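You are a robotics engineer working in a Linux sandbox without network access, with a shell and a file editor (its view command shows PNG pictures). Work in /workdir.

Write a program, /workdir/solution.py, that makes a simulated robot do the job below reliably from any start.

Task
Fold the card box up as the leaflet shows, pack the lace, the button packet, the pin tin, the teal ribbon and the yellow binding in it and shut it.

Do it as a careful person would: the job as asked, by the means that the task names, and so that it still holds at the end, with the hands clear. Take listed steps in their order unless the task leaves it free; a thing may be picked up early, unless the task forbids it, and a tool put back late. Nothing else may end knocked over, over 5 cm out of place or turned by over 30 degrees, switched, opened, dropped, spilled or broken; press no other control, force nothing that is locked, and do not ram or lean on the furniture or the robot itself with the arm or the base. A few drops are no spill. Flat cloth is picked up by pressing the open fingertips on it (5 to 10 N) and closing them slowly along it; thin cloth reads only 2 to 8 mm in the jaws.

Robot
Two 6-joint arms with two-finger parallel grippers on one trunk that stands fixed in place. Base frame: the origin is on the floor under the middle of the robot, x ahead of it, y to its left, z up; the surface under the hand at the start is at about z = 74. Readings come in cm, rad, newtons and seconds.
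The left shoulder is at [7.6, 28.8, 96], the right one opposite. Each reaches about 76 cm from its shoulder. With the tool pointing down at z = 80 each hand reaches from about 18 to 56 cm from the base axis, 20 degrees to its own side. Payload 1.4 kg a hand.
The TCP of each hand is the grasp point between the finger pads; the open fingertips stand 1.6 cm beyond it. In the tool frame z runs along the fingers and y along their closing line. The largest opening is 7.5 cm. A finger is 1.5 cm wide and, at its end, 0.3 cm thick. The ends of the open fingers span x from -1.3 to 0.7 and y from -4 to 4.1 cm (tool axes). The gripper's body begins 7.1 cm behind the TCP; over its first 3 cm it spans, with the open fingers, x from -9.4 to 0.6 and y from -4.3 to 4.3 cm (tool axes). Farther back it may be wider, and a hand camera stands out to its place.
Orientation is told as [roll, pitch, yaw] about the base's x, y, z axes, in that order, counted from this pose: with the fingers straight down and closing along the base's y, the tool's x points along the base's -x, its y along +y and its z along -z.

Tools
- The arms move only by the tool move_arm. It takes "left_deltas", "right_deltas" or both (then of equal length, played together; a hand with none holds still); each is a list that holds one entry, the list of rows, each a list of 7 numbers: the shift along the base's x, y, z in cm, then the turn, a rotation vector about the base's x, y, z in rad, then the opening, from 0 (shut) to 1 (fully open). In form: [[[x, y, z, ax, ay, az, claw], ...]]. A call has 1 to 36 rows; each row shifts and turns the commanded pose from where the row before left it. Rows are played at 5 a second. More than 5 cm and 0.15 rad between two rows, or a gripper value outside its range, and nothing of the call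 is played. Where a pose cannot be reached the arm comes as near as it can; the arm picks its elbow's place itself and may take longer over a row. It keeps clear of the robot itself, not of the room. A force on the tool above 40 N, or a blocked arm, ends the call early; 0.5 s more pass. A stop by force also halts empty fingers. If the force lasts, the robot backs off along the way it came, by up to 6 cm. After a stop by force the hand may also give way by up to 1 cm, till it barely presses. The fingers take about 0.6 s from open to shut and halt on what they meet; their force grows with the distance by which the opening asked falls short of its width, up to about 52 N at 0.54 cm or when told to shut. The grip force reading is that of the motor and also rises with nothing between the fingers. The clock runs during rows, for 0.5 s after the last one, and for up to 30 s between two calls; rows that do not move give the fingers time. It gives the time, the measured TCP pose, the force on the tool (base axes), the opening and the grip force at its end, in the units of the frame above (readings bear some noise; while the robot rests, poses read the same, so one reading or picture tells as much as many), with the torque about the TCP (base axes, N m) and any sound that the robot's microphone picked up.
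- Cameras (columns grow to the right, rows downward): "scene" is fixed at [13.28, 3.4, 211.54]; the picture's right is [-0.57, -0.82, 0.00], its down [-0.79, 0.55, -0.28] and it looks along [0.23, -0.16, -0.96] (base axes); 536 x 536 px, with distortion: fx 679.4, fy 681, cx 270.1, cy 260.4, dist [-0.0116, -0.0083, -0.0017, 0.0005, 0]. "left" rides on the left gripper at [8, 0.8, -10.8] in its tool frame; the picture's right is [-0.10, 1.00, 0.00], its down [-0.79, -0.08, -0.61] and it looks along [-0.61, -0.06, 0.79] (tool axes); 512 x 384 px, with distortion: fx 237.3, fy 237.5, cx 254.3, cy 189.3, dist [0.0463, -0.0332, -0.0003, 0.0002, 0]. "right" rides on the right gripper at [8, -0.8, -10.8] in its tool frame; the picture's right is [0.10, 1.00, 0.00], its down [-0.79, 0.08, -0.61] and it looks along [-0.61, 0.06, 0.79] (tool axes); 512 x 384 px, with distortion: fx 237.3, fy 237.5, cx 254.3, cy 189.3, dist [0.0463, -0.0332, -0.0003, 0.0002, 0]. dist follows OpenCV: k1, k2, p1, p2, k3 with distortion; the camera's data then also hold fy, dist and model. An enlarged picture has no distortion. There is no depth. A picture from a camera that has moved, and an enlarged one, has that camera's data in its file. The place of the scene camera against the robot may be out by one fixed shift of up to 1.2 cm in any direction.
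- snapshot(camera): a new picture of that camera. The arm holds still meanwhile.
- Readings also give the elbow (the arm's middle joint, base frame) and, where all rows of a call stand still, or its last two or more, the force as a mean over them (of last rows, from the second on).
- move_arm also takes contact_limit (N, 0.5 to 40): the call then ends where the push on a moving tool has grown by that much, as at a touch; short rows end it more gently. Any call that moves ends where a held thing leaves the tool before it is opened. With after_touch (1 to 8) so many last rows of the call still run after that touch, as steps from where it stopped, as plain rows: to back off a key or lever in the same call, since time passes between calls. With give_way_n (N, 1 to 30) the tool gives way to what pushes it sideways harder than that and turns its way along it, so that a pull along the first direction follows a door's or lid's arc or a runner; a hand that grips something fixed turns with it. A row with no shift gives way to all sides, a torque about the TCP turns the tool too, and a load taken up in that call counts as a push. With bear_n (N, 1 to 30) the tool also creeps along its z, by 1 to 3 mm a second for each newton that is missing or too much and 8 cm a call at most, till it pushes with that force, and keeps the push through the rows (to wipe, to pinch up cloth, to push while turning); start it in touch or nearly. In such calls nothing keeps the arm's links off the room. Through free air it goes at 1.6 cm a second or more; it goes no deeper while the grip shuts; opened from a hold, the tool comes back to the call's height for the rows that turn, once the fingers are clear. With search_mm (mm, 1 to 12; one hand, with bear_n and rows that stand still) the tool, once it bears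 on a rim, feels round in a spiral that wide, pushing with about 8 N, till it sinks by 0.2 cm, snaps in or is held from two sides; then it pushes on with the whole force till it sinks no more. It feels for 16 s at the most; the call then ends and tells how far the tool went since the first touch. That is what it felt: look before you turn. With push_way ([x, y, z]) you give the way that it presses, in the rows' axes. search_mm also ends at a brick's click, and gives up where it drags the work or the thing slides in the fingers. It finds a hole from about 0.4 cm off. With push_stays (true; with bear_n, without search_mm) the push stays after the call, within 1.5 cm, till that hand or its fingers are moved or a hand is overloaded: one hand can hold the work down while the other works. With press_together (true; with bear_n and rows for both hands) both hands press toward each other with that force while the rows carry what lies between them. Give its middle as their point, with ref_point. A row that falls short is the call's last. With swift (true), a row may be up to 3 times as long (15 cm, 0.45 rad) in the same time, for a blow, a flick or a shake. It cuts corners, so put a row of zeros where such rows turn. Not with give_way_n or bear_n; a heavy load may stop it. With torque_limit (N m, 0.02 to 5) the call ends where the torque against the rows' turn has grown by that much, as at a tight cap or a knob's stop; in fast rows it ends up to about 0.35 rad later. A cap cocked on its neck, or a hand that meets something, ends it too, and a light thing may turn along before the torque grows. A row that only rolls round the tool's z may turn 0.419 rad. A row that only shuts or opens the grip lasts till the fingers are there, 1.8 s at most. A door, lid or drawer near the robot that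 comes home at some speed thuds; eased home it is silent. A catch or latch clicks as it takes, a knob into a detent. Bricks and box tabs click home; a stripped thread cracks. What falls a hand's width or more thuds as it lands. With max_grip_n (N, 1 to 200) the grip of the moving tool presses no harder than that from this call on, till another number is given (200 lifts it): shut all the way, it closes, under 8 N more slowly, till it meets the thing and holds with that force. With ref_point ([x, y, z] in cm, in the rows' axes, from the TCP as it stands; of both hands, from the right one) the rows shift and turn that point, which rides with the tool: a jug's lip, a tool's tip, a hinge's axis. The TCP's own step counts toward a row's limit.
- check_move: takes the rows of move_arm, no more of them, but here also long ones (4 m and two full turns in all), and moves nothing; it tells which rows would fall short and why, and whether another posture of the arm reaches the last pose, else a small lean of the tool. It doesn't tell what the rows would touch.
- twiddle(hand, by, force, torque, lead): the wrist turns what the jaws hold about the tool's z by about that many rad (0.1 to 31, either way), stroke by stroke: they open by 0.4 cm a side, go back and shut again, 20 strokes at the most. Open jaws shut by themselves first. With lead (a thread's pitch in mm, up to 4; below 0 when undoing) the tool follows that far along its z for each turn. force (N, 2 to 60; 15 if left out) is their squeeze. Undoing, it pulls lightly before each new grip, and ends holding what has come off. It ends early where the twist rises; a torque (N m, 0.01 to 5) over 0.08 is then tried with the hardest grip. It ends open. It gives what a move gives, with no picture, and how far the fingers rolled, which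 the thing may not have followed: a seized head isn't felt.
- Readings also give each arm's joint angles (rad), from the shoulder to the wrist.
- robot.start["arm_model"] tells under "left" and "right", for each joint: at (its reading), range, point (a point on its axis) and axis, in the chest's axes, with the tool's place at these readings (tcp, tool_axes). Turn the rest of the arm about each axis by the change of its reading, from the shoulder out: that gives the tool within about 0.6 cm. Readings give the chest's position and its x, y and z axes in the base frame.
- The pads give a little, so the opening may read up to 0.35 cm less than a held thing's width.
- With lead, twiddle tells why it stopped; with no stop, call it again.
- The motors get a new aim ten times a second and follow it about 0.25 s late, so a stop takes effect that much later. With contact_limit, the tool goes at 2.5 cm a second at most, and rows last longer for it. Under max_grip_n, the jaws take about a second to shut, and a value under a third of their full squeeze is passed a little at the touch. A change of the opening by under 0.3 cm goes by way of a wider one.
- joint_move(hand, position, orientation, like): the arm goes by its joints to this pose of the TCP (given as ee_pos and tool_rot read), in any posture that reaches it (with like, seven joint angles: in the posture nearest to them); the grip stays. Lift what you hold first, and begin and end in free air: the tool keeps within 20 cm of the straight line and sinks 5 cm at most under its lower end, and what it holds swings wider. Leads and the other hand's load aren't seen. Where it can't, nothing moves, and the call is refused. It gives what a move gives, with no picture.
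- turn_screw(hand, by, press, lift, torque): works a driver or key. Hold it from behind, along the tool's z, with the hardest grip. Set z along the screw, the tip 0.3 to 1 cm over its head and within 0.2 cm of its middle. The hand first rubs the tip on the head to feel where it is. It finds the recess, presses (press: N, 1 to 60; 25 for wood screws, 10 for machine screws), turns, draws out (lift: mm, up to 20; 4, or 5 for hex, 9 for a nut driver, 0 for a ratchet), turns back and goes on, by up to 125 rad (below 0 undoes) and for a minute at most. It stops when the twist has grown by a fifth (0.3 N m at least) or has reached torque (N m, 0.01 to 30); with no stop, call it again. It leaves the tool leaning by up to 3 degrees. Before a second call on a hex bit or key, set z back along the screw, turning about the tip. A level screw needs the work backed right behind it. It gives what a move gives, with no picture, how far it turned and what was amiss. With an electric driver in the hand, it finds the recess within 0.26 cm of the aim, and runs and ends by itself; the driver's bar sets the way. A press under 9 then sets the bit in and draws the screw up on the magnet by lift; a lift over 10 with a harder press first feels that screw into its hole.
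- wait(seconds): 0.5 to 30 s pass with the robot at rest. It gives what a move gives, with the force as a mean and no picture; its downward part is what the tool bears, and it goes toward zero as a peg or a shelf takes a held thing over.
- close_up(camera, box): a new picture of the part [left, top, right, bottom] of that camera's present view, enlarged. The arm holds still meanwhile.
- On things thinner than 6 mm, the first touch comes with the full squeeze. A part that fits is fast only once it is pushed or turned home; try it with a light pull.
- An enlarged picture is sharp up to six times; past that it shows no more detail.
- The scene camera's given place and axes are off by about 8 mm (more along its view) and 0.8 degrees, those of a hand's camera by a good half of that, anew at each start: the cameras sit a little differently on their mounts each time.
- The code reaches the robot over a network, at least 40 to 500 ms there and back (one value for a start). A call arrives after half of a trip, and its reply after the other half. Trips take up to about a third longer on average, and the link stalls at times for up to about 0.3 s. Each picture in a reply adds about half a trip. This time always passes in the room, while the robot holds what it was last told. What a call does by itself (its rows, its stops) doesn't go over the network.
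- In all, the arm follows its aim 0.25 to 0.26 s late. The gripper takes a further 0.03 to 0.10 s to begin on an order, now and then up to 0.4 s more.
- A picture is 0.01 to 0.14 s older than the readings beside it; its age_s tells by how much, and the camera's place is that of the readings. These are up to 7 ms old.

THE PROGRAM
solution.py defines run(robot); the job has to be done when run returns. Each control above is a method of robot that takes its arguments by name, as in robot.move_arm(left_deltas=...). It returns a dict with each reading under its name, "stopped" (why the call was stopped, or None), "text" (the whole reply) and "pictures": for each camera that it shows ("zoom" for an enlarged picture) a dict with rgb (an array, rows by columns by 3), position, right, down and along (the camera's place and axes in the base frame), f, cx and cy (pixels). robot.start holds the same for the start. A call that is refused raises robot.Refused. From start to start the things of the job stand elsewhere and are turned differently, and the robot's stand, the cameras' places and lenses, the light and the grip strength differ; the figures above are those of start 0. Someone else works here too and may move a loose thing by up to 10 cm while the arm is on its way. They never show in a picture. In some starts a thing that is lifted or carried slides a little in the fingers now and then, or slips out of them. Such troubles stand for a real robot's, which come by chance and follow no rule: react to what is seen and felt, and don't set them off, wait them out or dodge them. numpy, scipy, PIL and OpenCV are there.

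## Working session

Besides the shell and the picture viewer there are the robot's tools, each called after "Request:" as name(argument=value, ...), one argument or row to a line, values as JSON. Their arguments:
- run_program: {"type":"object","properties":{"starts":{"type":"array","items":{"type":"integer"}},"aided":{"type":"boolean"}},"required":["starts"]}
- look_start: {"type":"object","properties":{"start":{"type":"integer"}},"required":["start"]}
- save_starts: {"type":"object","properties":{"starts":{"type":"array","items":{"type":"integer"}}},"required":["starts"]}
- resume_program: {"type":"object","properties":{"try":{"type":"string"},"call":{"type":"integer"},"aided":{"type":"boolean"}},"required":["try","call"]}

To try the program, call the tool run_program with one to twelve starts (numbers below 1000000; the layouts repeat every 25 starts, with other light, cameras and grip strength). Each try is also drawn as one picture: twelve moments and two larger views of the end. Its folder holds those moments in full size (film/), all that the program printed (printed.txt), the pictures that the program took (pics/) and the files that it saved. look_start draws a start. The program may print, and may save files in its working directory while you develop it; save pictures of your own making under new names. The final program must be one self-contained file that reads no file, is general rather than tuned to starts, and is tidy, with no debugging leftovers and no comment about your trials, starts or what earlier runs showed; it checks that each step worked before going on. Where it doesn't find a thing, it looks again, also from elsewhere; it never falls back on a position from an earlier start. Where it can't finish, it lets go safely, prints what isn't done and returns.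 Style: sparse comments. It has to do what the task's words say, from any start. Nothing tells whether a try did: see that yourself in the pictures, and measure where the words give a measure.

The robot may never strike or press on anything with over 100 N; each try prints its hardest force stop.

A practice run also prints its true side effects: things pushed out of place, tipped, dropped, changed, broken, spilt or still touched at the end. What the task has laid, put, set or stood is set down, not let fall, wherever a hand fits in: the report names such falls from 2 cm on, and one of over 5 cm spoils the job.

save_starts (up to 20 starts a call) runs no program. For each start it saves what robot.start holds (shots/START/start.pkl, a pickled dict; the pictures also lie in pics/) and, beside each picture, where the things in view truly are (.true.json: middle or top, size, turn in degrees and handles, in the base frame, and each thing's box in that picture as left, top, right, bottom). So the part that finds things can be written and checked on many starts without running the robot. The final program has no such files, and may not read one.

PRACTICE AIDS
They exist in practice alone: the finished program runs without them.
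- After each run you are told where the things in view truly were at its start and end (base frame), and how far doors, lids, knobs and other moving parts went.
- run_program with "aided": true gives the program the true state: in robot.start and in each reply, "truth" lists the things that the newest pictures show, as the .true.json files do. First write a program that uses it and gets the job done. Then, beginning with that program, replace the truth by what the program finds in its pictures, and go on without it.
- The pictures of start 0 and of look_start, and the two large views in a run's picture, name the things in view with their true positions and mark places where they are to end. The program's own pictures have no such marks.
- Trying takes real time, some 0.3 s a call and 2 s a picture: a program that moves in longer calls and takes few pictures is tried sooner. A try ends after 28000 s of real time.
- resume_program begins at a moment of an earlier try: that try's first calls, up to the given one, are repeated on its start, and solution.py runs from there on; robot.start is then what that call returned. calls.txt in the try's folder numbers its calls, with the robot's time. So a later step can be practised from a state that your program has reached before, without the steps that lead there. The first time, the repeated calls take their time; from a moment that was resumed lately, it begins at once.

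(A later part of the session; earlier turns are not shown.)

View /workdir/runs/116_start106/film.png

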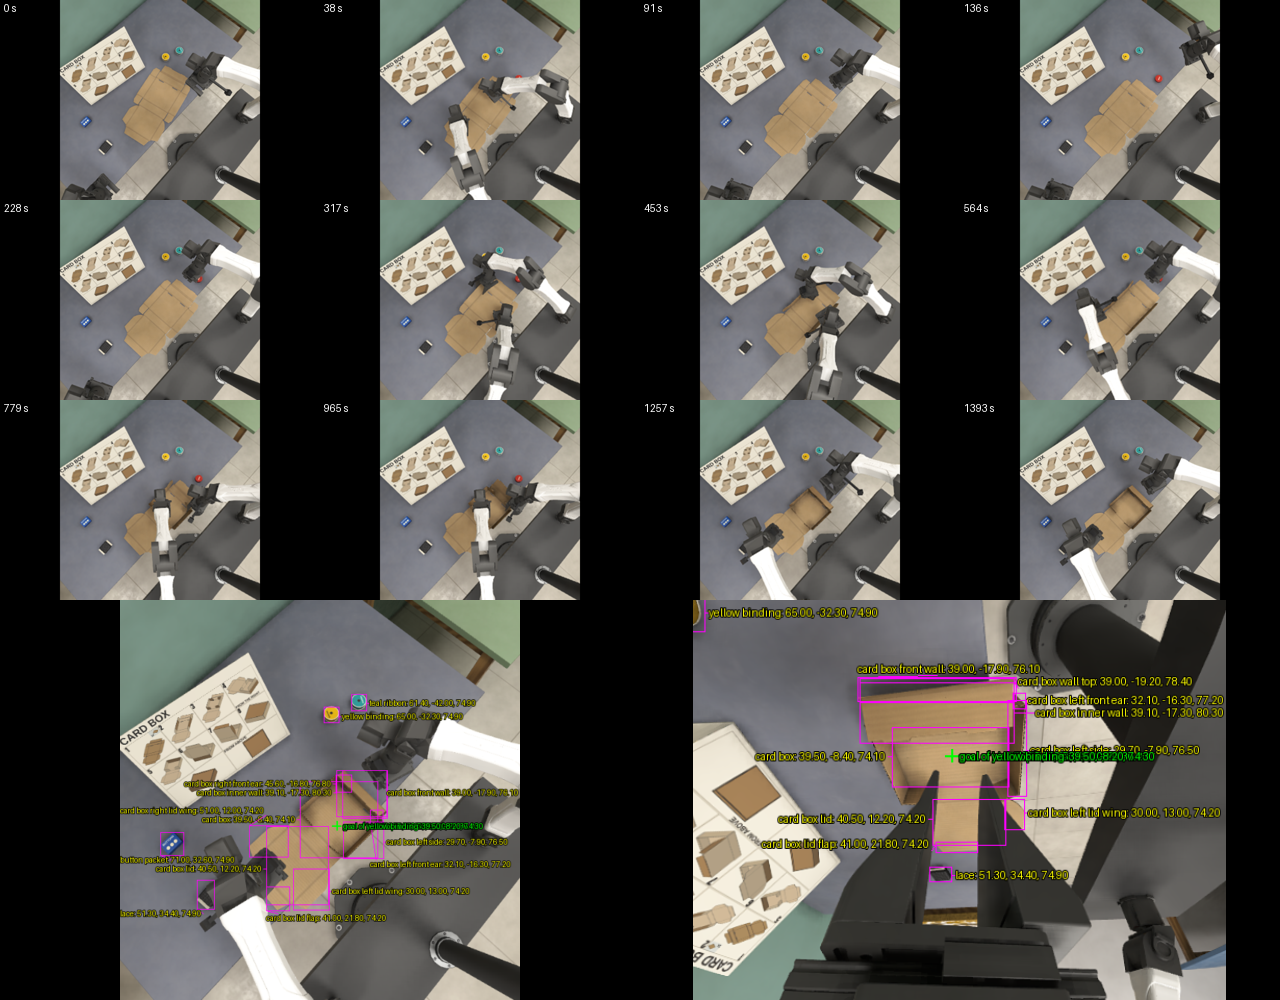

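```bash
cd /workdir; python3 - <<'E'
from PIL import Image, ImageDraw
import glob,json
fs=sorted(glob.glob('runs/116_start106/pics/*_zoom.png'))[4:28]
W=Image.new('RGB',(6*320,4*320))
for i,f in enumerate(fs):
    im=Image.open(f).convert('RGB').resize((320,320)); d=ImageDraw.Draw(im)
    d.text((3,3),f.split('/')[-1],fill=(255,255,0))
    W.paste(im,(i%6*320,i//6*320))
W.save('/tmp/m106.png')
E
sed -n 140,356p runs/116_start106/calls.txt | awk '{printf "%s:%s:%s ",$1,$2,substr($4,1,2)}'; cat src/a_arm.py | sed -n '/def bear/,/^    def park/p' | head -90; grep -n "press " runs/114_start98/printed.txt | head -40
```

```text
140:242.2:mo 141:247.2:mo 142:247.3:cl 143:247.5:sn 144:247.6:sn 145:252.2:mo 146:256.2:mo 147:257.2:mo 148:258.4:mo 149:259.4:mo 150:263.2:mo 151:264.6:mo 152:266.0:mo 153:268.8:mo 154:270.4:mo 155:272.4:mo 156:273.6:mo 157:274.8:mo 158:277.8:mo 159:278.8:mo 160:281.4:mo 161:291.1:mo 162:292.9:mo 163:299.9:mo 164:300.9:mo 165:302.1:mo 166:303.3:mo 167:306.9:mo 168:308.3:mo 169:309.3:mo 170:310.5:mo 171:311.5:mo 172:314.3:mo 173:316.8:mo 174:317.6:mo 175:318.9:mo 176:320.2:mo 177:321.0:mo 178:322.0:mo 179:323.0:mo 180:323.8:mo 181:324.6:mo 182:325.4:mo 183:326.8:mo 184:328.2:mo 185:329.4:mo 186:330.2:mo 187:333.6:mo 188:334.9:mo 189:337.5:mo 190:340.2:mo 191:348.0:mo 192:350.6:mo 193:350.7:cl 194:350.9:sn 195:351.1:sn 196:366.8:mo 197:370.0:mo 198:371.0:mo 199:372.2:mo 200:373.2:mo 201:376.8:mo 202:378.2:mo 203:379.6:mo 204:382.4:mo 205:384.8:mo 206:386.1:mo 207:387.1:mo 208:388.1:mo 209:388.9:mo 210:389.9:mo 211:390.9:mo 212:391.9:mo 213:392.9:mo 214:393.8:mo 215:394.8:mo 216:395.8:mo 217:396.8:mo 218:398.0:mo 219:400.4:mo 220:401.6:mo 221:404.2:mo 222:407.3:mo 223:412.7:mo 224:412.8:cl 225:413.0:sn 226:413.2:sn 227:417.9:mo 228:418.7:mo 229:419.7:mo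 230:424.8:mo 231:425.8:mo 232:427.6:mo 233:428.4:mo 234:429.4:mo 235:430.8:mo 236:433.1:mo 237:434.5:mo 238:434.6:cl 239:434.8:sn 240:435.0:sn 241:448.2:mo 242:450.6:mo 243:451.6:mo 244:452.8:mo 245:453.8:mo 246:456.8:mo 247:458.2:mo 248:459.6:mo 249:462.2:mo 250:463.0:mo 251:464.0:mo 252:465.1:mo 253:466.1:mo 254:467.1:mo 255:468.1:mo 256:469.1:mo 257:470.1:mo 258:471.1:mo 259:472.3:mo 260:473.7:mo 261:475.4:mo 262:477.2:mo 263:480.8:mo 264:482.0:mo 265:484.2:mo 266:487.6:mo 267:489.9:mo 268:490.0:cl 269:490.2:sn 270:490.3:sn 271:506.9:mo 272:510.1:mo 273:511.1:mo 274:512.3:mo 275:513.3:mo 276:517.1:mo 277:518.5:mo 278:519.9:mo 279:522.8:mo 280:523.6:mo 281:525.3:mo 282:526.3:mo 283:527.9:mo 284:529.5:mo 285:531.0:mo 286:532.0:mo 287:533.0:mo 288:533.8:mo 289:534.8:mo 290:536.0:mo 291:537.2:mo 292:538.6:mo 293:541.2:mo 294:542.4:mo 295:543.5:mo 296:546.0:mo 297:549.1:mo 298:554.6:mo 299:554.7:cl 300:554.9:sn 301:555.1:sn 302:563.7:mo 303:567.7:mo 304:568.7:mo 305:569.9:mo 306:570.9:mo 307:572.5:mo 308:574.0:mo 309:577.4:mo 310:578.2:mo 311:580.5:mo 312:582.2:mo 313:586.0:mo 314:588.0:mo 315:589.0:mo 316:590.2:mo 317:591.2:mo 318:593.2:mo 319:594.6:mo 320:599.0:mo 321:599.9:mo 322:602.2:mo 323:604.3:mo 324:609.8:mo 325:613.6:mo 326:613.7:cl 327:613.9:sn 328:614.1:sn 329:619.8:mo 330:623.0:mo 331:624.0:mo 332:625.2:mo 333:626.2:mo 334:627.8:mo 335:629.2:mo 336:633.4:mo 337:634.2:mo 338:636.7:mo 339:638.5:mo 340:641.4:mo 341:643.0:mo 342:644.0:mo 343:645.2:mo 344:646.2:mo 345:647.8:mo 346:649.2:mo 347:652.8:mo 348:653.6:mo 349:656.2:mo 350:658.0:mo 351:662.3:mo 352:665.3:mo 353:665.5:cl 354:665.6:sn 355:665.8:sn 356:676.3:mo def bearing(v):
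    return deg(np.arctan2(v[1], v[0]))


def attitude(camera, toward=0.0, lean=0.0):
    """Fingers down, the camera on the side `camera`, the wrist then leaned over to the side `toward`."""
    return turn(np.cross(Z, heading(toward)), lean) @ turn(Z, camera - 180) @ DOWN


class Pose:
    """TCP place, tool axes and the opening in cm."""

    def __init__(self, p, R, w=0.0):
        self.p, self.R, self.w = np.asarray(p, float), R, w

    @classmethod
    def placing(cls, point, at, R, w=0.0):
        return cls(at - R @ point, R, w)

    def at(self, point):
        return self.p + np.asarray(point, float) @ self.R.T

    def shifted(self, d):
        return Pose(self.p + d, self.R, self.w)

    def opened(self, w):
        return Pose(self.p, self.R, w)

    def toward(self, other, t):
        return Pose(self.p + t * (other.p - self.p), rot(t * rotvec(other.R @ self.R.T)) @ self.R,
                    self.w + t * (other.w - self.w))


def finger_points(w, depths=(0.0, 1.5, 3.0)):
    """Corners of both fingers' cross sections at these distances from their ends, in the tool frame."""
    return np.array([(x, s * (w / 2 + y), 1.6 - d) for d in depths for s in (-1, 1)
                     for x in (0.6, -0.5 - d) for y in (0, 0.3 + 0.34 * d)])


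def finger_section(R, height, w=0.0):
    """The fingers' level cross section this high above their ends, as offsets from the TCP."""
    low, high = finger_points(w, [0]) @ R.T, finger_points(w, [1]) @ R.T
    return low + (high - low) * ((1.6 * R[2, 2] + height - low[:, 2]) / (high - low)[:, 2])[:, None]


def hand_bulk(pose):
    """Spheres round the hand: centres and radii."""
    y = pose.w / 2
    half = [(0, y, 0.5, 1), (-1.6, y, -3.1, 1.2), (-3.9, y, -3.7, 1), (-5, 2.4, -10.1, 1.7), (-8.3, 2.4, -7.3, 1.7), (-1.1, 2.6, -7.9, 1.7)]
    balls = np.array(half + [(x, -y, z, r) for x, y, z, r in half] +
                     [(-4.6, 0, -8, 3), (-8, 0, -10.2, 1.6), (-4.8, 0, -15, 2.7), (0.4, 0, -11.6, 1.6), (4, 0, -12, 1), (8.1, 0, -11.9, 1.8)])
    return pose.at(balls[:, :3]), balls[:, 3]


class Arm:
    def __init__(self, name, start):
        self.name, self.sign = name, 1.0 if name == 'right' else -1.0
        model, chest = start['arm_model'][name], np.array(start['chest position'])
        self.live = [0, 1, 3, 4, 5, 6]
        self.home, self.limits = np.array(model['at'])[self.live], np.array(model['range'])[self.live]
        self.points = np.array(model['point'])[self.live] + chest
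        self.axes = np.array([unit(model['axis'][i]) for i in self.live])
        self.tcp = np.array(model['tcp']) + chest
        self.tool = Rotation.from_matrix(np.array(model['tool_axes']).T).as_matrix()
        tcp, _, pts, _ = self.forward(np.zeros(6))
        self.foot = vec(*pts[0, :2], pts[1, 2])
        self.offset, self.upper = pts[1, 0] - pts[0, 0], pts[2, 2] - pts[1, 2]
        fore = pts[3] - pts[2]
        self.fore, self.crank = norm(fore[::2]), np.arctan2(-fore[0], fore[2])
        self.wrist = pts[4, 2] - pts[3, 2]
        self.hand = vec(tcp[0] - pts[5, 0], 0, abs(tcp[1] - pts[0, 1]))
        self.error = np.zeros(6)  # true joint angles less their readings
        self.holding = self.adrift = False
        self.read(start)
        self.sent = self.reading

    def read(self, reply):
        R = Rotation.from_euler('xyz', reply[self.name + '_tool_rot']).as_matrix() @ DOWN
        self.reading = Pose(reply[self.name + '_ee_pos'], R, reply[self.name + '_gripper_width'])
        self.q = self.inverse(self.reading)[0]
        self.width = self.reading.w

    def forward(self, q):
        R, t, pts, axes = np.eye(3), np.zeros(3), [], []
        for p, a, d in zip(self.points, self.axes, q - self.home):
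            pts.append(R @ p + t)
            axes.append(R @ a)
            S = rot(a * d)
            t, R = t + R @ (p - S @ p), R @ S
        return R @ self.tcp + t, R @ self.tool, np.array(pts), np.array(axes)
```

View /tmp/m106.png

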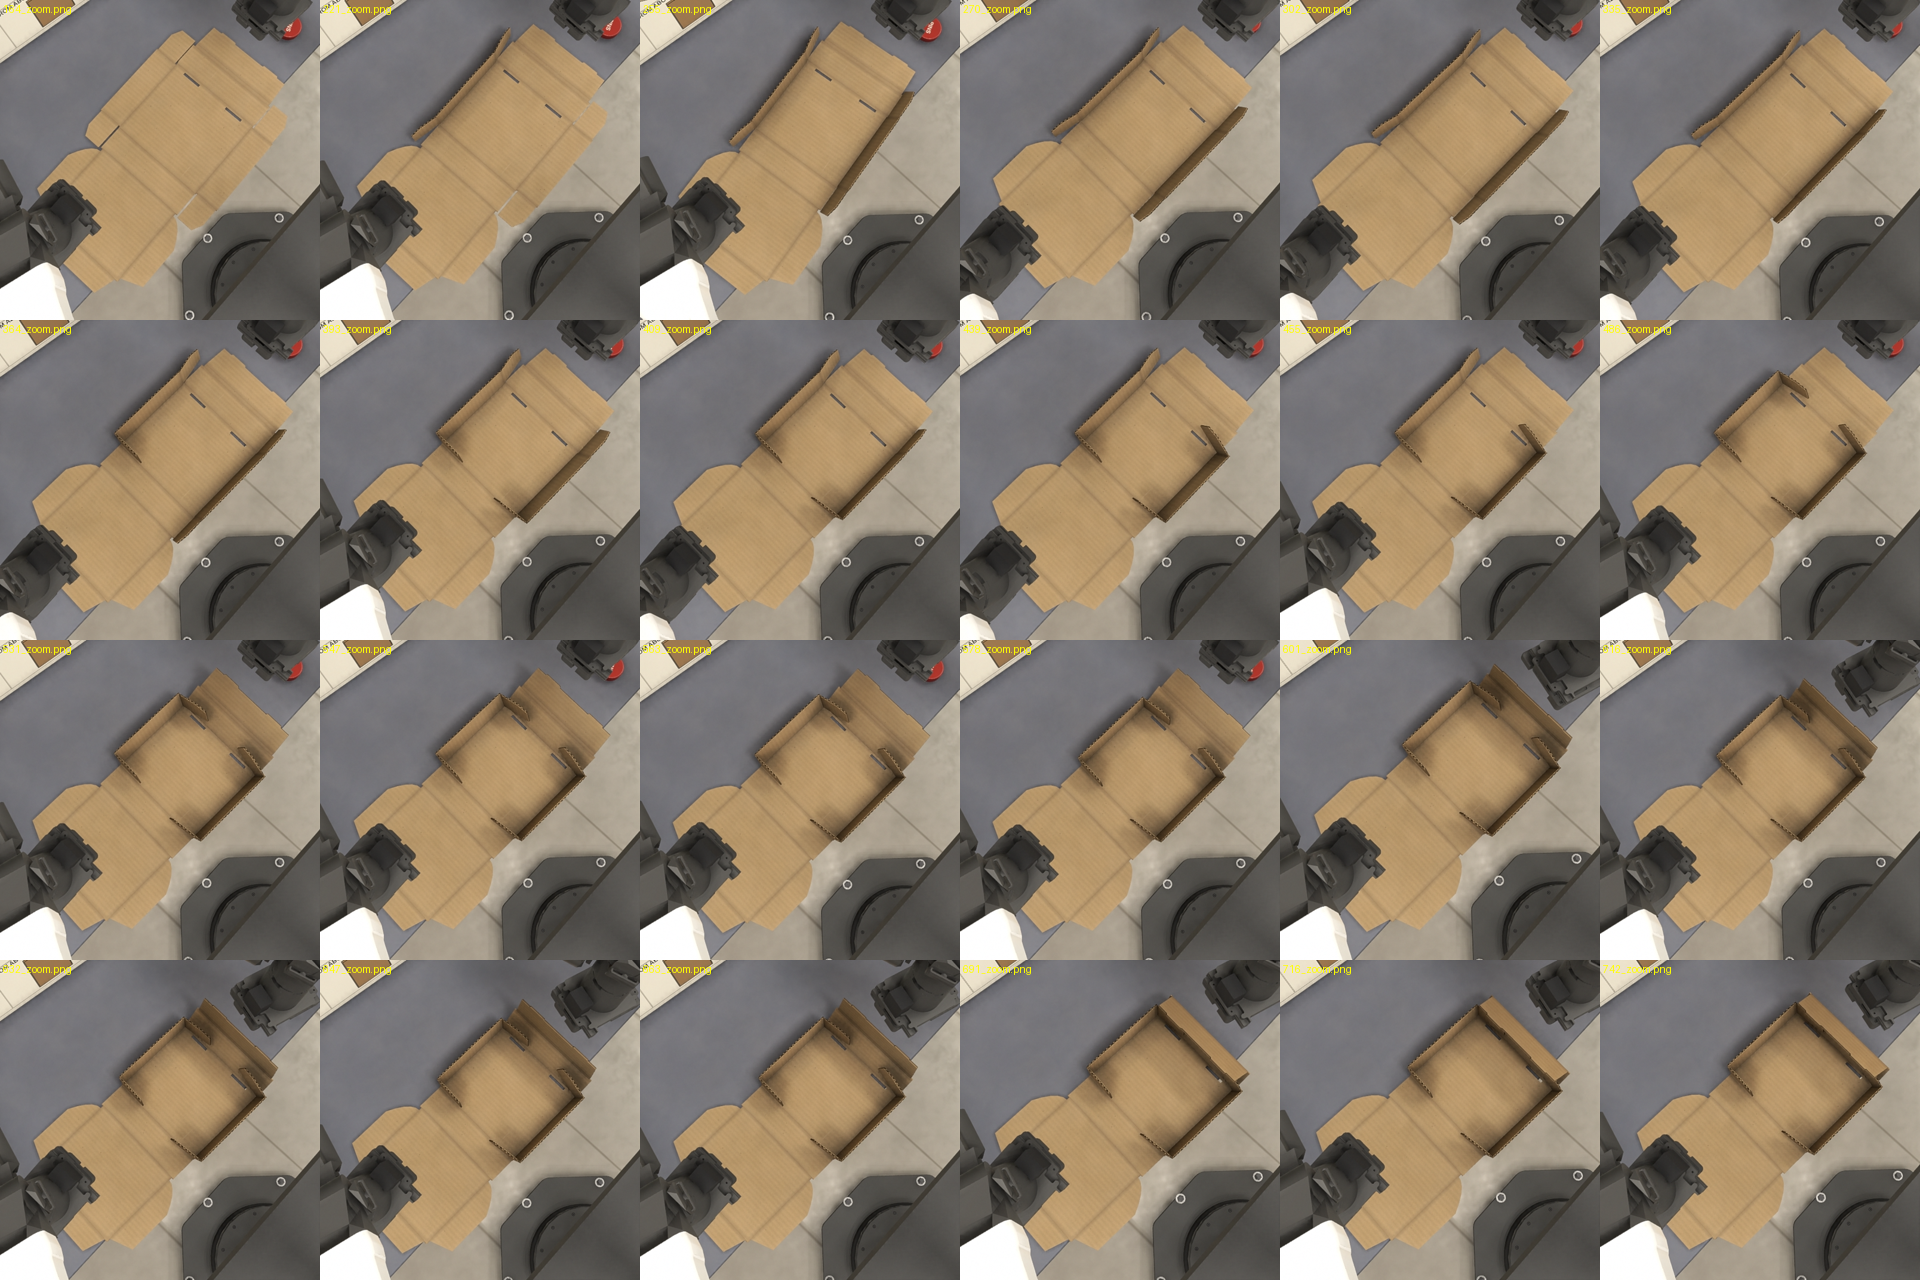

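```bash
cd /workdir; cat src/z_dev.py | head -90; sed -n '/    def pushing/,/^class Rig/p' src/a_arm.py; sed -n '/    def bear/,/    def let_up/p' src/a_arm.py | head -70; cat dev/cfg.py dev/cfg_r.py; for r in 114_start98 115_start98 114_start99 114_start96; do echo == $r; grep -n -E "press|wall near|wall far|^pair" runs/$r/printed.txt | head -32 | cut -c1-220; done
```

```text
np.set_printoptions(precision=2, suppress=True, linewidth=220)
def log(*a):
    with open('log.txt', 'a') as f:
        print(*a, file=f)
TRUE={'left side':'near wall','right side':'far wall','left front ear':'near front ear','right front ear':'far front ear','left back ear':'near back ear','right back ear':'far back ear','front wall':'front','wall top':'top','inner wall':'inner','back wall':'back','lid':'lid','left lid wing':'near wing','right lid wing':'far wing','lid flap':'flap'}
ABBR={'near wall':'nW','far wall':'fW','near front ear':'nF','far front ear':'fF','near back ear':'nB','far back ear':'fB','front':'F','top':'T','inner':'I','back':'B','lid':'L','near wing':'nw','far wing':'fw','flap':'fl'}
DEV={'rig':None,'true':None,'watch':[], 'seen':set()}
def truth_in(r):
    b=DEV['true']; DEV['seen']=set(); DEV.setdefault('fresh',set())
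    for t in r.get('truth',[]):
        if t['name']=='card box':
            if b is None: b=DEV['true']=Box([0,0,74],0)
            b.origin=vec(t['centre'][0],t['centre'][1],74); b.yaw=t['yaw']; DEV['tilt']=(t.get('tilt'),t['centre'][2])
    T={t['name']:t for t in r.get('truth',[])}
    for k,v in TRUE.items():
        if 'card box '+k in T and b is not None:
            DEV.setdefault('raw',{})[v]=T['card box '+k]['now']; DEV['seen'].add(v)
    if b is not None:
        b.angle.update(DEV.get('raw',{})); b.angle['inner']=DEV.get('raw',{}).get('inner',0)+DEV.get('raw',{}).get('top',0); b.angle['top']=0
        if 'top' not in DEV['seen']: DEV['seen'].discard('inner')
    DEV.setdefault('things',{}).update({k:v for k,v in T.items() if not k.startswith('card')})
def tstate(names=None):
    b=DEV['true']
    if b is None: return ''
    return '(%.1f %.1f %.0f%s) '%(*b.origin[:2],b.yaw,' tilt%s'%(DEV['tilt'],) if DEV['tilt'][0] else '')+' '.join('%s%.0f%s'%(ABBR[n],b.angle[n],'' if n in DEV['seen']|DEV['fresh'] else '?') for n in ABBR if (n in names if names else abs(b.angle[n])>1))+(' T%.0f'%DEV['raw'].get('top',0) if names and 'inner' in names and 'raw' in DEV else '')
def trace(arm,point,tag='  .'):
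    b=DEV['true']
    if b is not None and DEV.get('verbose',1): log(tag,arm.name[0],'tip',b.local(arm.pose.at(point)),'F',arm.felt(np.asarray(point,float))@b.R,'w%.2f lag%.2f %.1f'%(arm.width,np.abs(arm.lag()).max(),norm(arm.sent.p-arm.reading.p)),tstate(DEV['watch']+DEV.get('also',[])))
    if tag.strip() in DEV.get('snap',()):
        rig=DEV['rig']; DEV['snaps']=DEV.get('snaps',0)+1
        ims=[cv2.resize(rig.robot.snapshot(camera=c)['pictures'][c]['rgb'],(512,384)) for c in ('left','right')]
        cv2.imwrite('snap%d_%s.png'%(DEV['snaps'],tag.strip()),np.hstack(ims)[...,::-1])
_note=Rig.note
def note2(self,reply):
    if 'pictures' not in reply or not reply['pictures']: DEV['fresh']=set()
    truth_in(reply); DEV['fresh']|=DEV['seen']; DEV['calls']=DEV.get('calls',0)+1
    notes=[l for l in reply['text'].split('\n') if not l.startswith(('clock','left_','right_','chest')) and 'allow a turn' not in l and 'stops so far' not in l and 'picture' not in l and 'times; it has' not in l and l not in ('taken','')]
    if notes: log('NOTE',[n[:170] for n in notes])
    return _note(self,reply)
Rig.note=note2
import pickle,glob,time,os,copy
def describe(b,names=None): return '(%.1f %.1f %.0f) '%(*b.origin[:2],b.yaw)+' '.join('%s%.0f'%(ABBR[n],b.angle[n]) for n in ABBR if abs(b.angle[n])>2.5)
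def mark(tag,place):
    n=DEV.get('calls',0)+DEV.get('base',0); rig=place.rig; b=DEV['true']; e=place.eyes
    log('== %s | call %d t%.0f cpu%.0f'%(tag,n,rig.reply['clock'],time.process_time()),tstate() if b else describe(place.box))
    st={'arms':[(vars(a.sent),a.error) for a in rig.arms],'true':b and vars(b),'reply':{k:v for k,v in rig.reply.items() if k!='pictures'},'things':DEV.get('things'),
        'box':vars(place.box),'items':{k:(i.p,i.yaw) for k,i in place.items.items()},'edge':place.edge,'tabs':place.tabs,'mounts':e.mounts,'colour':e.colour,
        'overview':e.overview if not os.path.exists('overview.pkl') else None,'model':rig.robot.start['arm_model']}
    if st['overview'] is not None: pickle.dump(st['overview'],open('overview.pkl','wb')); st['overview']=None
    pickle.dump(st,open('state%d.pkl'%n,'wb'))
    if DEV.get('until') and tag.startswith(DEV['until']):
        DEV['times']=DEV.get('times',1)-1
        if DEV['times']<=0: raise Trouble('dev halt')
def start_place(robot):
    run=DEV.get('run')
    if run:
        d=glob.glob('/workdir/runs/%s'%run)[0]; S=pickle.load(open('%s/state%d.pkl'%(d,DEV['base']),'rb'))
        for k,v in S['reply'].items(): robot.start.setdefault(k,v)
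        robot.start['arm_model']=S['model']; robot.start['pictures']={'scene':pickle.load(open(d+'/overview.pkl','rb'))}
    place=Workplace(robot); rig=DEV['rig']=place.rig; DEV['place']=place; truth_in(robot.start)
    if run:
        for a,(s,e) in zip(rig.arms,S['arms']): a.sent=Pose(**s); a.error=e
        if S['true']: DEV['true']=Box([0,0,74],0); vars(DEV['true']).update(S['true']); DEV['tilt']=(0,0)
        DEV['things']=S['things']; vars(place.box).update(S['box']); place.items={k:Item(k,*v) for k,v in S['items'].items()}
        place.shuts=DEV.get('shuts',0); place.edge,place.tabs,place.eyes.mounts,place.eyes.colour=S['edge'],S['tabs'],S['mounts'],S['colour']
        place.box.angle.update(DEV.get('preset',{})); place.look(); mark('resumed',place)
    return place
def looked(place,views,box,loose):
    b=DEV['true']; m=misfit(views,box); k=DEV['looks']=DEV.get('looks',0)+1
    if not DEV.get('dry'):
        pickle.dump({'views':[dict(source=v.source,pose=vars(v.pose),free=np.packbits(v.free>0),sum=v.checksum,colour=place.eyes.colour[v.source[0]]) for v in views],
                     'guess':vars(place.box),'loose':loose,'box':vars(box),'true':b and copy.deepcopy(vars(b)),'fresh':set(DEV['fresh']),'things':copy.deepcopy(DEV.get('things'))},open('look%d.pkl'%k,'wb'))
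    if b is None: log('   look%d mis %.2f'%(k,m),describe(box)); return box
    off={n:box.angle[n]-b.angle[n] for n in ABBR if n in DEV['fresh'] and abs(box.angle[n]-b.angle[n])>4.5}
    log('   look%d mis %.2f off %s %.1f'%(k,m,(box.origin-b.origin)[:2],box.yaw-b.yaw),' '.join('%s%+.0f'%(ABBR[n],d) for n,d in off.items()))
    if DEV.get('truth'):
        for n in off:
            if abs(off[n])>8: box.angle[n]=b.angle[n]
    return box
def seen(place,item,view=None,guess=None):
    if view is not None:
        k=DEV['sights']=DEV.get('sights',0)+1
        pickle.dump({'views':[dict(source=v.source,pose=vars(v.pose),free=np.packbits(v.free>0),sum=v.checksum,colour=place.eyes.colour[v.source[0]]) for v in [view]],
                     'guess':vars(guess),'item':item and vars(item),'box':vars(place.box),'true':DEV['true'] and copy.deepcopy(vars(DEV['true'])),'things':copy.deepcopy(DEV.get('things'))},open('sight%d.pkl'%k,'wb'))
    b=DEV['true']; t=item and DEV.get('things',{}).get(item.name)
    if t and b: log('   seen',item.name,place.box.local(item.p)[:2]-b.local(vec(*t['centre']))[:2],'' if item.round else '%.0f'%wrap(item.yaw-t['yaw'],180))
    elif not item: log('   not seen')
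def hovered(place,view,lowered,found,item):
    def pushing(self, pose, point, force):
        """The order that makes this point of the tool exert the force at the pose."""
        return self.order(pose, self.give(pose, force, point))

    def bulk(self, pose):
        """Spheres round the hand, wrist and forearm."""
        _, _, pts, axes = self.forward(self.inverse(pose)[0])
        centres, radii = hand_bulk(pose)
        out = axes[4] * np.sign(axes[4] @ (pts[4] - pts[3]))
        wrist = [pts[4] + 2.8 * out, pts[4], 0.7 * (pts[4] - 4 * out) + 0.3 * pts[3]]
        return np.vstack([centres, wrist, np.linspace(pts[3], pts[2], 5)]), np.r_[radii, 3.6, 2.7, 3.7, 5.2, 3.9, 3.5, 4.2, 6]

    def shapes(self, eye):
        """Point sets whose hulls cover the arm in a picture taken from the eye."""
        pose, joints = self.pose, self.forward(self.q)[2]
        centres = self.bulk(pose)[0]
        ball = np.array([unit(p) for p in itertools.product((-1, 0, 1), repeat=3) if any(p)])
        fingers = pose.at(np.vstack([finger_points(pose.w + 0.2, (-0.2, 3, 6.8)), finger_points(pose.w - 0.3, (0, 8.7))]))
        shapes = [fingers[side * (fingers - pose.p) @ pose.R[:, 1] > -0.2] for side in (-1, 1)]
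        shapes.append(pose.at(list(itertools.product((-9.6, 0.8), (-4.6, 4.6), (-6.9, -12)))))
        if norm(eye - centres[17]) > 5:
            links = ((centres[17], 2, centres[15], 2), (pose.at((-4.6, 0, -10)), 5, joints[4], 6), (joints[4], 6, joints[3], 6),
                     (joints[3], 5.5, joints[2], 6.5), (joints[2], 6.5, joints[1], 6.5), (joints[1], 7.5, self.foot - 10 * Z, 7.5))
            shapes += [np.vstack([a + r * ball, b + s * ball]) for a, r, b, s in links]
        return shapes

    def sweep(self, steps):
        """The bulk at each step (pose, point, force), both where the hand is and where it is told to be."""
        bulks = [self.bulk(p) for pose, point, force in steps for p in (pose, self.order(pose), self.pushing(pose, point, force))]
        return np.vstack([b[0] for b in bulks]), np.concatenate([b[1] for b in bulks])


def gap(a, b):
    return (norm(a[0][:, None] - b[0], axis=2) - a[1][:, None] - b[1]).min()


class Rig:
    def bear(self, arm, pose, point, force, **options):
        return self.send(arm, [arm.pushing(pose, point, force)], step=0.8, swing=0.05, **options)

    def let_up(self, arm, by=3.0):
DEV.update(truth=False,tries=4)
DEV.update(truth=False,tries=4,run='114_start98',base=287,until='wall near',times=1,snap=())
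== 114_start98
== 115_start98
== 114_start99
== 114_start96
```

```bash
cd /workdir; for r in 114_start98 115_start98 114_start99 114_start96 114_start70; do echo == $r; grep -n -E "^press|== wall near|== wall far|^pair|NOTE|^lifted|^pin" runs/$r/log.txt | awk '/== fold_ear/{exit} {print}' | head -30 | cut -c1-200; done; sed -n '/    def follow/,/    def bear/p' src/a_arm.py; sed -n '/    def give/,/    def pushing/p' src/a_arm.py
```

```text
== 114_start98
41:pair right [4, -1, 30, -23.1, 0] hold [11.13  4.46  1.9 ] [ 0.06 -0.47 -0.88] room 3.0 merit 0.7
43:== wall far wall | call 234 t420 cpu34 (39.5 -7.9 0) 
44:pair right [0, -1, 10, -23.1, 0] hold [11.15  4.73  1.75] [ 0.06 -0.47 -0.88] room 5.1 merit 0.4
45:pair right [5, -1, -10, 4.8, 14] hold [-6.48 -0.06  1.89] [ 0.14 -0.2  -0.97] room 3.8 merit 2.9
47:== wall far wall | call 287 t526 cpu40 (39.7 -8.2 1) fW86 fF-12 fB-13
48:pair right  hold [-10.7   4.    1.9] [ 0.  0. -1.] room 4.0 merit 6.2
49:pair right [-5, 1, -20, 4.8, 14] hold [2.41 0.39 1.9 ] [-0.02 -0.47 -0.88] room 3.0 merit 1.3
51:== wall near wall | call 339 t637 cpu52 (39.9 -8.2 1) nW52 fW85 fF-12 fB-13
52:pair right [-5, 1, -20, 4.8, 14] hold [2.41 0.39 1.9 ] [-0.01 -0.47 -0.88] room 3.0 merit 1.4
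54:== wall near wall | call 371 t702 cpu62 (39.9 -8.2 1) nW74 fW85 fF-12 fB-13
55:pair right [-5, 1, -20, 4.8, 14] hold [2.41 0.39 1.9 ] [-0.01 -0.47 -0.88] room 3.1 merit -0.4
57:== wall near wall | call 403 t766 cpu72 (39.9 -8.2 2) nW78 fW86 fF-12 fB-13
58:pair left [75, 5, 15, False] hold [-4.  -6.   1.9] [ 0.  0. -1.] room 4.2 merit 10.1
59:pair left [0, 0, 15, False] hold [-3.81 -6.79  1.75] [ 0.14  0.45 -0.88] room 4.3 merit 3.0
62:pair left [75, 5, 15, False] hold [-3.9  -6.4   1.86] [ 0.07  0.23 -0.97] room 4.1 merit 7.4
63:pair left [0, 0, 15, False] hold [ 0.  -6.   1.9] [ 0.  0. -1.] room 4.1 merit 2.9
66:pair right [75, 12, 15, False] hold [0.39 6.01 1.95] [ 0.01 -0.24 -0.97] room 4.2 merit 9.9
67:pair right [0, 5, 15, False] hold [0.39 6.01 1.95] [ 0.01 -0.24 -0.97] room 5.1 merit 5.2
70:pair right  hold [-0.   7.   1.9] [ 0.  0. -1.] room 5.1 merit 6.0
73:pair right [-75, 12, 0, False] hold [-0.23  6.31  1.95] [ 0.01 -0.47 -0.88] room 4.0 merit 7.7
74:pair right [0, 0, 0, False] hold [-4.47  4.08  1.92] [ 0.31 -0.36 -0.88] room 4.6 merit 2.0
77:pair left  hold [  0.07 -10.81   1.75] [ 0.21  0.42 -0.88] room 5.5 merit 3.5
78:pair right [1.5, 1, 10, 10, 38] hold [0.39 7.01 1.95] [ 0.01 -0.24 -0.97] room 3.7 merit 4.4
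81:pair right  hold [-1.61  5.    1.95] [-0.01 -0.24 -0.97] room 3.9 merit 5.7
84:pair right  hold [-4.21  2.76  1.96] [ 0.16 -0.18 -0.97] room 4.0 merit 5.9
87:pair right  hold [0.39 5.01 1.95] [ 0.   -0.24 -0.97] room 5.5 merit 5.9
90:pair right  hold [0.39 5.41 1.9 ] [ 0.01 -0.47 -0.88] room 3.8 merit 4.5
93:pair right  hold [-1.61  7.01  1.95] [ 0.   -0.24 -0.97] room 4.1 merit 5.1
96:pair right  hold [0.39 7.02 1.95] [ 0.01 -0.24 -0.97] room 4.8 merit 4.8
99:pair right  hold [-4.21  2.76  1.96] [ 0.16 -0.18 -0.97] room 4.0 merit 5.7
== 115_start98
3:pair right  hold [-10.7   4.    1.9] [ 0.  0. -1.] room 4.0 merit 6.2
4:pin l tip [-11.68   4.     0.05] F [  0.3   -0.62 -19.21] w0.00 lag0.10 5.2 (40.3 -8.1 1) nW-0 nF0 nB0
9:pair right [-5, 1, -20, 4.8, 14] hold [2.41 0.39 1.9 ] [-0.02 -0.47 -0.88] room 3.0 merit 1.3
10:pin l tip [ 0.99  0.34 -0.09] F [ -1.67  -0.02 -16.85] w0.00 lag0.12 9.9 (40.2 -8.2 0) nW8 nF0 nB1
13:lifted r tip [-14.12  -5.5    1.53] F [ 7.85  2.36 -2.63] w6.60 lag0.17 6.7 (40.3 -8.2 1) nW27 nF0 nB1
23:press r tip [-6.73 -4.82  2.9 ] F [ 4.3   0.06 -6.33] w3.59 lag0.08 2.9 (40.6 -8.1 2) nW137 nF-4 nB-4
24:press r tip [-6.44 -4.87  2.63] F [  5.55   0.01 -10.11] w3.59 lag0.11 3.7 (40.6 -8.1 2) nW142 nF-13 nB-13
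25:press r tip [-6.29 -4.93  2.33] F [  6.17   0.09 -14.37] w3.59 lag0.16 4.2 (40.6 -8.1 2) nW145 nF-23 nB-23
26:press r tip [-6.07 -4.97  1.87] F [  5.88  -0.3  -17.6 ] w3.56 lag0.21 4.6 (40.6 -8.1 2) nW152 nF-47 nB-47
28:== wall near wall | call 344 t637 cpu12 (40.6 -8.1 2) nW85 fW84? nF-20 fF-12 nB-22 fB-13? nw1 fw1?
== 114_start99
40:pair left [4, 1, 30, -23.1, 0] hold [11.08  3.51  1.9 ] [ 0.12  0.45 -0.88] room 2.5 merit 0.7
41:NOTE ['left hand out of reach, approached as far as the arm can: row 3 (row 3: the arm would meet the other arm; short by 0.9 cm and 0.035 rad)']
43:pair right [5, -1, -10, 4.8, 14] hold [-6.48 -0.06  1.89] [ 0.14 -0.2  -0.97] room 2.8 merit 2.9
45:== wall far wall | call 291 t426 cpu32 (38.6 -7.8 -3) fW86 fF-10 fB-10
46:pair right  hold [-10.7  -0.    1.9] [ 0.  0. -1.] room 3.7 merit 5.9
47:pair left [0, 1, 30, 4.8, 14] hold [ 2.24 -5.78  1.75] [ 0.15  0.45 -0.88] room 3.6 merit -0.9
49:== wall near wall | call 342 t521 cpu45 (38.5 -7.9 -5) nW90 fW85 nF-36 fF-10 nB-34 fB-10
50:pair left [75, 5, 15, False] hold [-4.  -6.   1.9] [ 0.  0. -1.] room 4.5 merit 9.6
51:pair left [0, 0, 15, False] hold [-4.58 -6.45  1.82] [ 0.12  0.45 -0.88] room 5.1 merit 2.2
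54:pair left [75, 12, 15, True] hold [-0.  -6.   1.9] [ 0.  0. -1.] room 4.1 merit 7.7
55:pair left [0, 5, 15, False] hold [-0.  -6.   1.9] [ 0.  0. -1.] room 4.2 merit 2.6
58:pair right [75, 12, 15, False] hold [0.  6.  1.9] [ 0.  0. -1.] room 3.2 merit 7.5
59:pair right [0, 12, 15, False] hold [0.39 6.05 1.95] [ 0.   -0.24 -0.97] room 4.9 merit 4.9
62:pair right [-75, 12, 15, False] hold [0.39 6.05 1.95] [ 0.   -0.24 -0.97] room 3.4 merit 8.5
63:pair right [0, 5, 15, False] hold [-0.13  6.77  1.8 ] [ 0.34 -0.33 -0.88] room 4.1 merit 2.9
66:pair left  hold [  2.09 -10.41   1.86] [ 0.1   0.22 -0.97] room 3.9 merit 3.9
67:pair right [1.5, 1, 10, 10, 38] hold [-1.76  7.21  1.96] [ 0.17 -0.17 -0.97] room 4.7 merit 4.1
70:pair right  hold [-2.47  2.85  1.89] [ 0.16 -0.18 -0.97] room 3.5 merit 4.4
73:pair right  hold [0.35 5.44 1.9 ] [-0.   -0.47 -0.88] room 3.2 merit 3.9
74:NOTE ['heard: click, click']
79:pair right  hold [ 1.02 11.12  1.91] [ 0.02 -0.24 -0.97] room 3.7 merit 4.6
80:pair left  hold [ 0.19 -0.53  1.9 ] [ 0.1   0.46 -0.88] room 1.7 merit -1.4
83:pair left  hold [-2.5 -2.   1.9] [ 0.  0. -1.] room 8.1 merit 6.0
86:pair left  hold [-2.5 -2.   1.9] [ 0.  0. -1.] room 5.8 merit 7.0
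89:pair left  hold [ 0.13 -2.36  1.85] [-0.13  0.21 -0.97] room 3.5 merit 3.9
115:pair left  hold [ 8.95 -1.5   4.85] [ 0.  0. -1.] room 3.9 merit 4.0
== 114_start96
45:pair left [4, 1, 30, -23.1, 0] hold [11.06  3.5   1.9 ] [ 0.12  0.45 -0.88] room 2.6 merit 1.0
46:NOTE ['left hand out of reach, approached as far as the arm can: row 3 (row 3: the arm would meet the other arm; short by 0.3 cm and 0.017 rad)']
48:pair right [5, -1, -20, 4.8, 14] hold [-6.49 -0.05  1.89] [ 0.14 -0.2  -0.97] room 4.1 merit 3.5
50:== wall far wall | call 271 t460 cpu41 (40.1 -8.2 2) fW78 fF-11 fB-12
51:pair left [5, 1, 30, 4.8, 14] hold [ 2.63 -0.19  1.86] [-0.24  0.4  -0.88] room 2.9 merit 0.5
53:== wall near wall | call 302 t518 cpu54 (40.7 -7.9 -2) nW84 fW78 nF-20 fF-12 nB-16 fB-13
54:pair right [5, -1, -20, 4.8, 14] hold [-4.    0.78  1.8 ] [ 0.3  -0.36 -0.88] room 2.6 merit -2.5
56:== wall far wall | call 336 t587 cpu59 (40.8 -8.0 -2) nW83 fW89 nF-20 fF-14 nB-16 fB-15
57:pair left [75, 0, 15, False] hold [-4.  -6.   1.9] [ 0.  0. -1.] room 4.6 merit 9.0
63:pair left [0, 0, 15, False] hold [-3.77 -6.78  1.75] [ 0.13  0.45 -0.88] room 3.7 merit 2.7
66:pair left [75, 12, 15, True] hold [ 0.  -6.   1.9] [ 0.  0. -1.] room 3.4 merit 8.1
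67:pair left [0, 0, 15, False] hold [ 0.  -6.   1.9] [ 0.  0. -1.] room 4.3 merit 3.0
70:pair right [75, 12, 15, False] hold [0.39 6.02 1.95] [ 0.   -0.24 -0.97] room 4.4 merit 9.7
71:pair right [0, 5, 15, False] hold [0.39 6.02 1.95] [ 0.   -0.24 -0.97] room 5.1 merit 5.1
74:pair right [-75, 12, 15, False] hold [0.39 4.4  1.9 ] [-0.01 -0.47 -0.88] room 4.3 merit 7.9
75:pair right [0, 12, 15, False] hold [-4.47  4.06  1.92] [ 0.31 -0.36 -0.88] room 3.7 merit 2.6
78:pair left  hold [  0.11 -10.8    1.75] [ 0.2   0.43 -0.88] room 5.8 merit 4.0
79:pair right [1.5, 1, 10, 10, 38] hold [-1.74  7.19  1.96] [ 0.17 -0.17 -0.97] room 4.5 merit 4.2
82:pair right  hold [-4.2   4.75  1.96] [ 0.16 -0.18 -0.97] room 4.6 merit 5.1
85:pair right  hold [0.38 5.42 1.9 ] [ 0.   -0.47 -0.88] room 3.4 merit 4.2
86:NOTE ['heard: click, click']
91:pair left [0, 0, 15, False] hold [ 0.  -4.   1.9] [ 0.  0. -1.] room 3.8 merit 1.2
94:pair right  hold [ 1.03 11.12  1.91] [ 0.02 -0.24 -0.97] room 4.0 merit 4.9
95:pair left  hold [ 0.19 -0.53  1.9 ] [ 0.1   0.46 -0.88] room 2.0 merit -0.4
98:pair left  hold [-2.5 -2.   1.9] [ 0.  0. -1.] room 7.6 merit 6.1
101:pair left  hold [-2.5 -2.   1.9] [ 0.  0. -1.] room 5.9 merit 7.0
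104:pair left  hold [ 0.13 -2.37  1.85] [-0.12  0.21 -0.97] room 3.8 merit 4.0
127:pair left  hold [ 8.95 -1.5   4.85] [ 0.  0. -1.] room 4.2 merit 4.1
== 114_start70
41:pair left [4, 1, 30, -23.1, 0] hold [11.08  3.51  1.9 ] [ 0.12  0.45 -0.88] room 2.6 merit 0.9
42:pair right [5, -1, -20, 4.8, 14] hold [-6.06 -4.48  1.91] [ 0.24 -0.05 -0.97] room 2.5 merit 4.6
44:== wall far wall | call 252 t423 cpu35 (39.9 -8.0 -0) fW86 fF-15 fB-16
45:pair right  hold [-10.7  -0.    1.9] [ 0.  0. -1.] room 5.3 merit 6.3
46:pair left [0, 1, 30, 4.8, 14] hold [ 2.61 -5.23  1.86] [-0.2   0.42 -0.88] room 3.3 merit 0.3
48:== wall near wall | call 304 t526 cpu48 (40.0 -8.0 -1) nW88 fW86 nF-34 fF-15 nB-34 fB-16
49:pair left [75, 5, 15, False] hold [-0.  -6.   1.9] [ 0.  0. -1.] room 4.5 merit 9.6
50:pair left [0, 0, 15, False] hold [-3.76 -6.78  1.75] [ 0.13  0.45 -0.88] room 3.9 merit 1.7
53:pair left [75, 12, 15, True] hold [-0.  -6.   1.9] [ 0.  0. -1.] room 4.1 merit 8.5
54:pair left [0, 5, 15, False] hold [-0.  -6.   1.9] [ 0.  0. -1.] room 4.0 merit 3.5
57:pair right [75, 12, 15, False] hold [0.39 6.01 1.95] [ 0.   -0.24 -0.97] room 4.0 merit 9.3
58:pair right [0, 5, 15, False] hold [0.39 6.01 1.95] [ 0.   -0.24 -0.97] room 4.7 merit 5.2
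61:pair right [-75, 12, 0, False] hold [-4.37  3.81  1.86] [ 0.24 -0.02 -0.97] room 3.0 merit 7.7
62:pair right [0, 5, 0, False] hold [-4.37  5.8   1.86] [ 0.24 -0.01 -0.97] room 3.1 merit 3.1
65:pair left  hold [  0.08 -10.81   1.75] [ 0.2   0.42 -0.88] room 5.4 merit 3.6
66:pair right [1.5, 1, 10, 10, 38] hold [-1.74  7.18  1.96] [ 0.17 -0.17 -0.97] room 4.7 merit 4.2
69:pair right  hold [-2.37  2.8   1.86] [ 0.24 -0.01 -0.97] room 3.9 merit 6.3
72:pair right  hold [0.4 5.4 1.9] [ 0.   -0.47 -0.88] room 3.4 merit 4.1
73:NOTE ['heard: click, click']
78:pair left [0, 0, 15, False] hold [-0.  -4.   1.9] [ 0.  0. -1.] room 4.8 merit 1.4
81:pair right  hold [ 1.03 11.12  1.91] [ 0.02 -0.24 -0.97] room 4.2 merit 4.9
82:pair left  hold [ 0.19 -0.53  1.9 ] [ 0.1   0.46 -0.88] room 1.8 merit -1.1
85:pair left  hold [-2.5 -2.   1.9] [ 0.  0. -1.] room 8.3 merit 6.2
88:pair left  hold [-2.5 -2.   1.9] [ 0.  0. -1.] room 6.0 merit 7.0
91:pair left  hold [ 0.13 -2.36  1.85] [-0.13  0.21 -0.97] room 4.5 merit 4.3
114:pair left  hold [ 8.95 -1.5   4.85] [ 0.  0. -1.] room 4.6 merit 4.1
    def follow(self, arm, steps, gain=0.5, limit=25):
        """Leads the hand through (pose, point, expected force), making up for what it falls behind.
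        False if it is stopped, or has to push harder than the limit."""
        extra, other = np.zeros(6), self.other(arm)
        for pose, point, force in steps:
            give = arm.give(pose, force, point)
            orders = {arm: [arm.order(pose, give + extra)], other: [other.sent]}
            if not self.send(arm, orders[arm], step=1.0, swing=0.06):
                # card that slides along both fingers counts as a lost hold, which stops both arms
                if 'held thing' not in self.reply['text'] or not self.play(orders, step=1.0, swing=0.06):
                    return False
            trace(arm, point)
            if norm(arm.felt(point)) > limit:
                return False
            extra += gain * (arm.lag() - give - extra)
        return True
    def give(self, pose, force, point):
        """How far the soft joints yield while this point of the tool exerts the force."""
        _, _, pts, axes = self.forward(self.inverse(pose)[0])
        return np.cross(axes, pose.at(point) - pts) @ force / JOINT_STIFFNESS

    def lag(self):
        return self.inverse(self.sent)[0] - self.q

    def felt(self, point):
        """The force that this point of the tool exerts, judged by the joints' lag."""
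        p, R, pts, axes = self.forward(self.q)
        root = np.sqrt(JOINT_STIFFNESS)
        return np.linalg.lstsq(np.cross(axes, p + R @ point - pts) / root[:, None], self.lag() * root, rcond=None)[0]

    def order(self, pose, give=0.0):
        """The command that brings the hand to the pose; one too far ahead would count as a blocked arm."""
        q = self.inverse(pose)[0] - self.error
        if np.any(give):
            here, ahead = self.posed(q, 0), self.posed(q + give, 0)
            q = q + give / max(1, np.abs(give).max() / 0.3, norm(ahead.p - here.p) / 10.3,
                               norm(rotvec(ahead.R @ here.R.T)) / 0.37)
        return self.posed(q, pose.w)

    def step_to(self, order):
        row = [*(order.p - self.sent.p), *rotvec(order.R @ self.sent.R.T), np.clip(order.w / OPEN, 0, 1)]
        self.sent = order
        return [float(a) for a in row]

    def pushing(self, pose, point, force):
```

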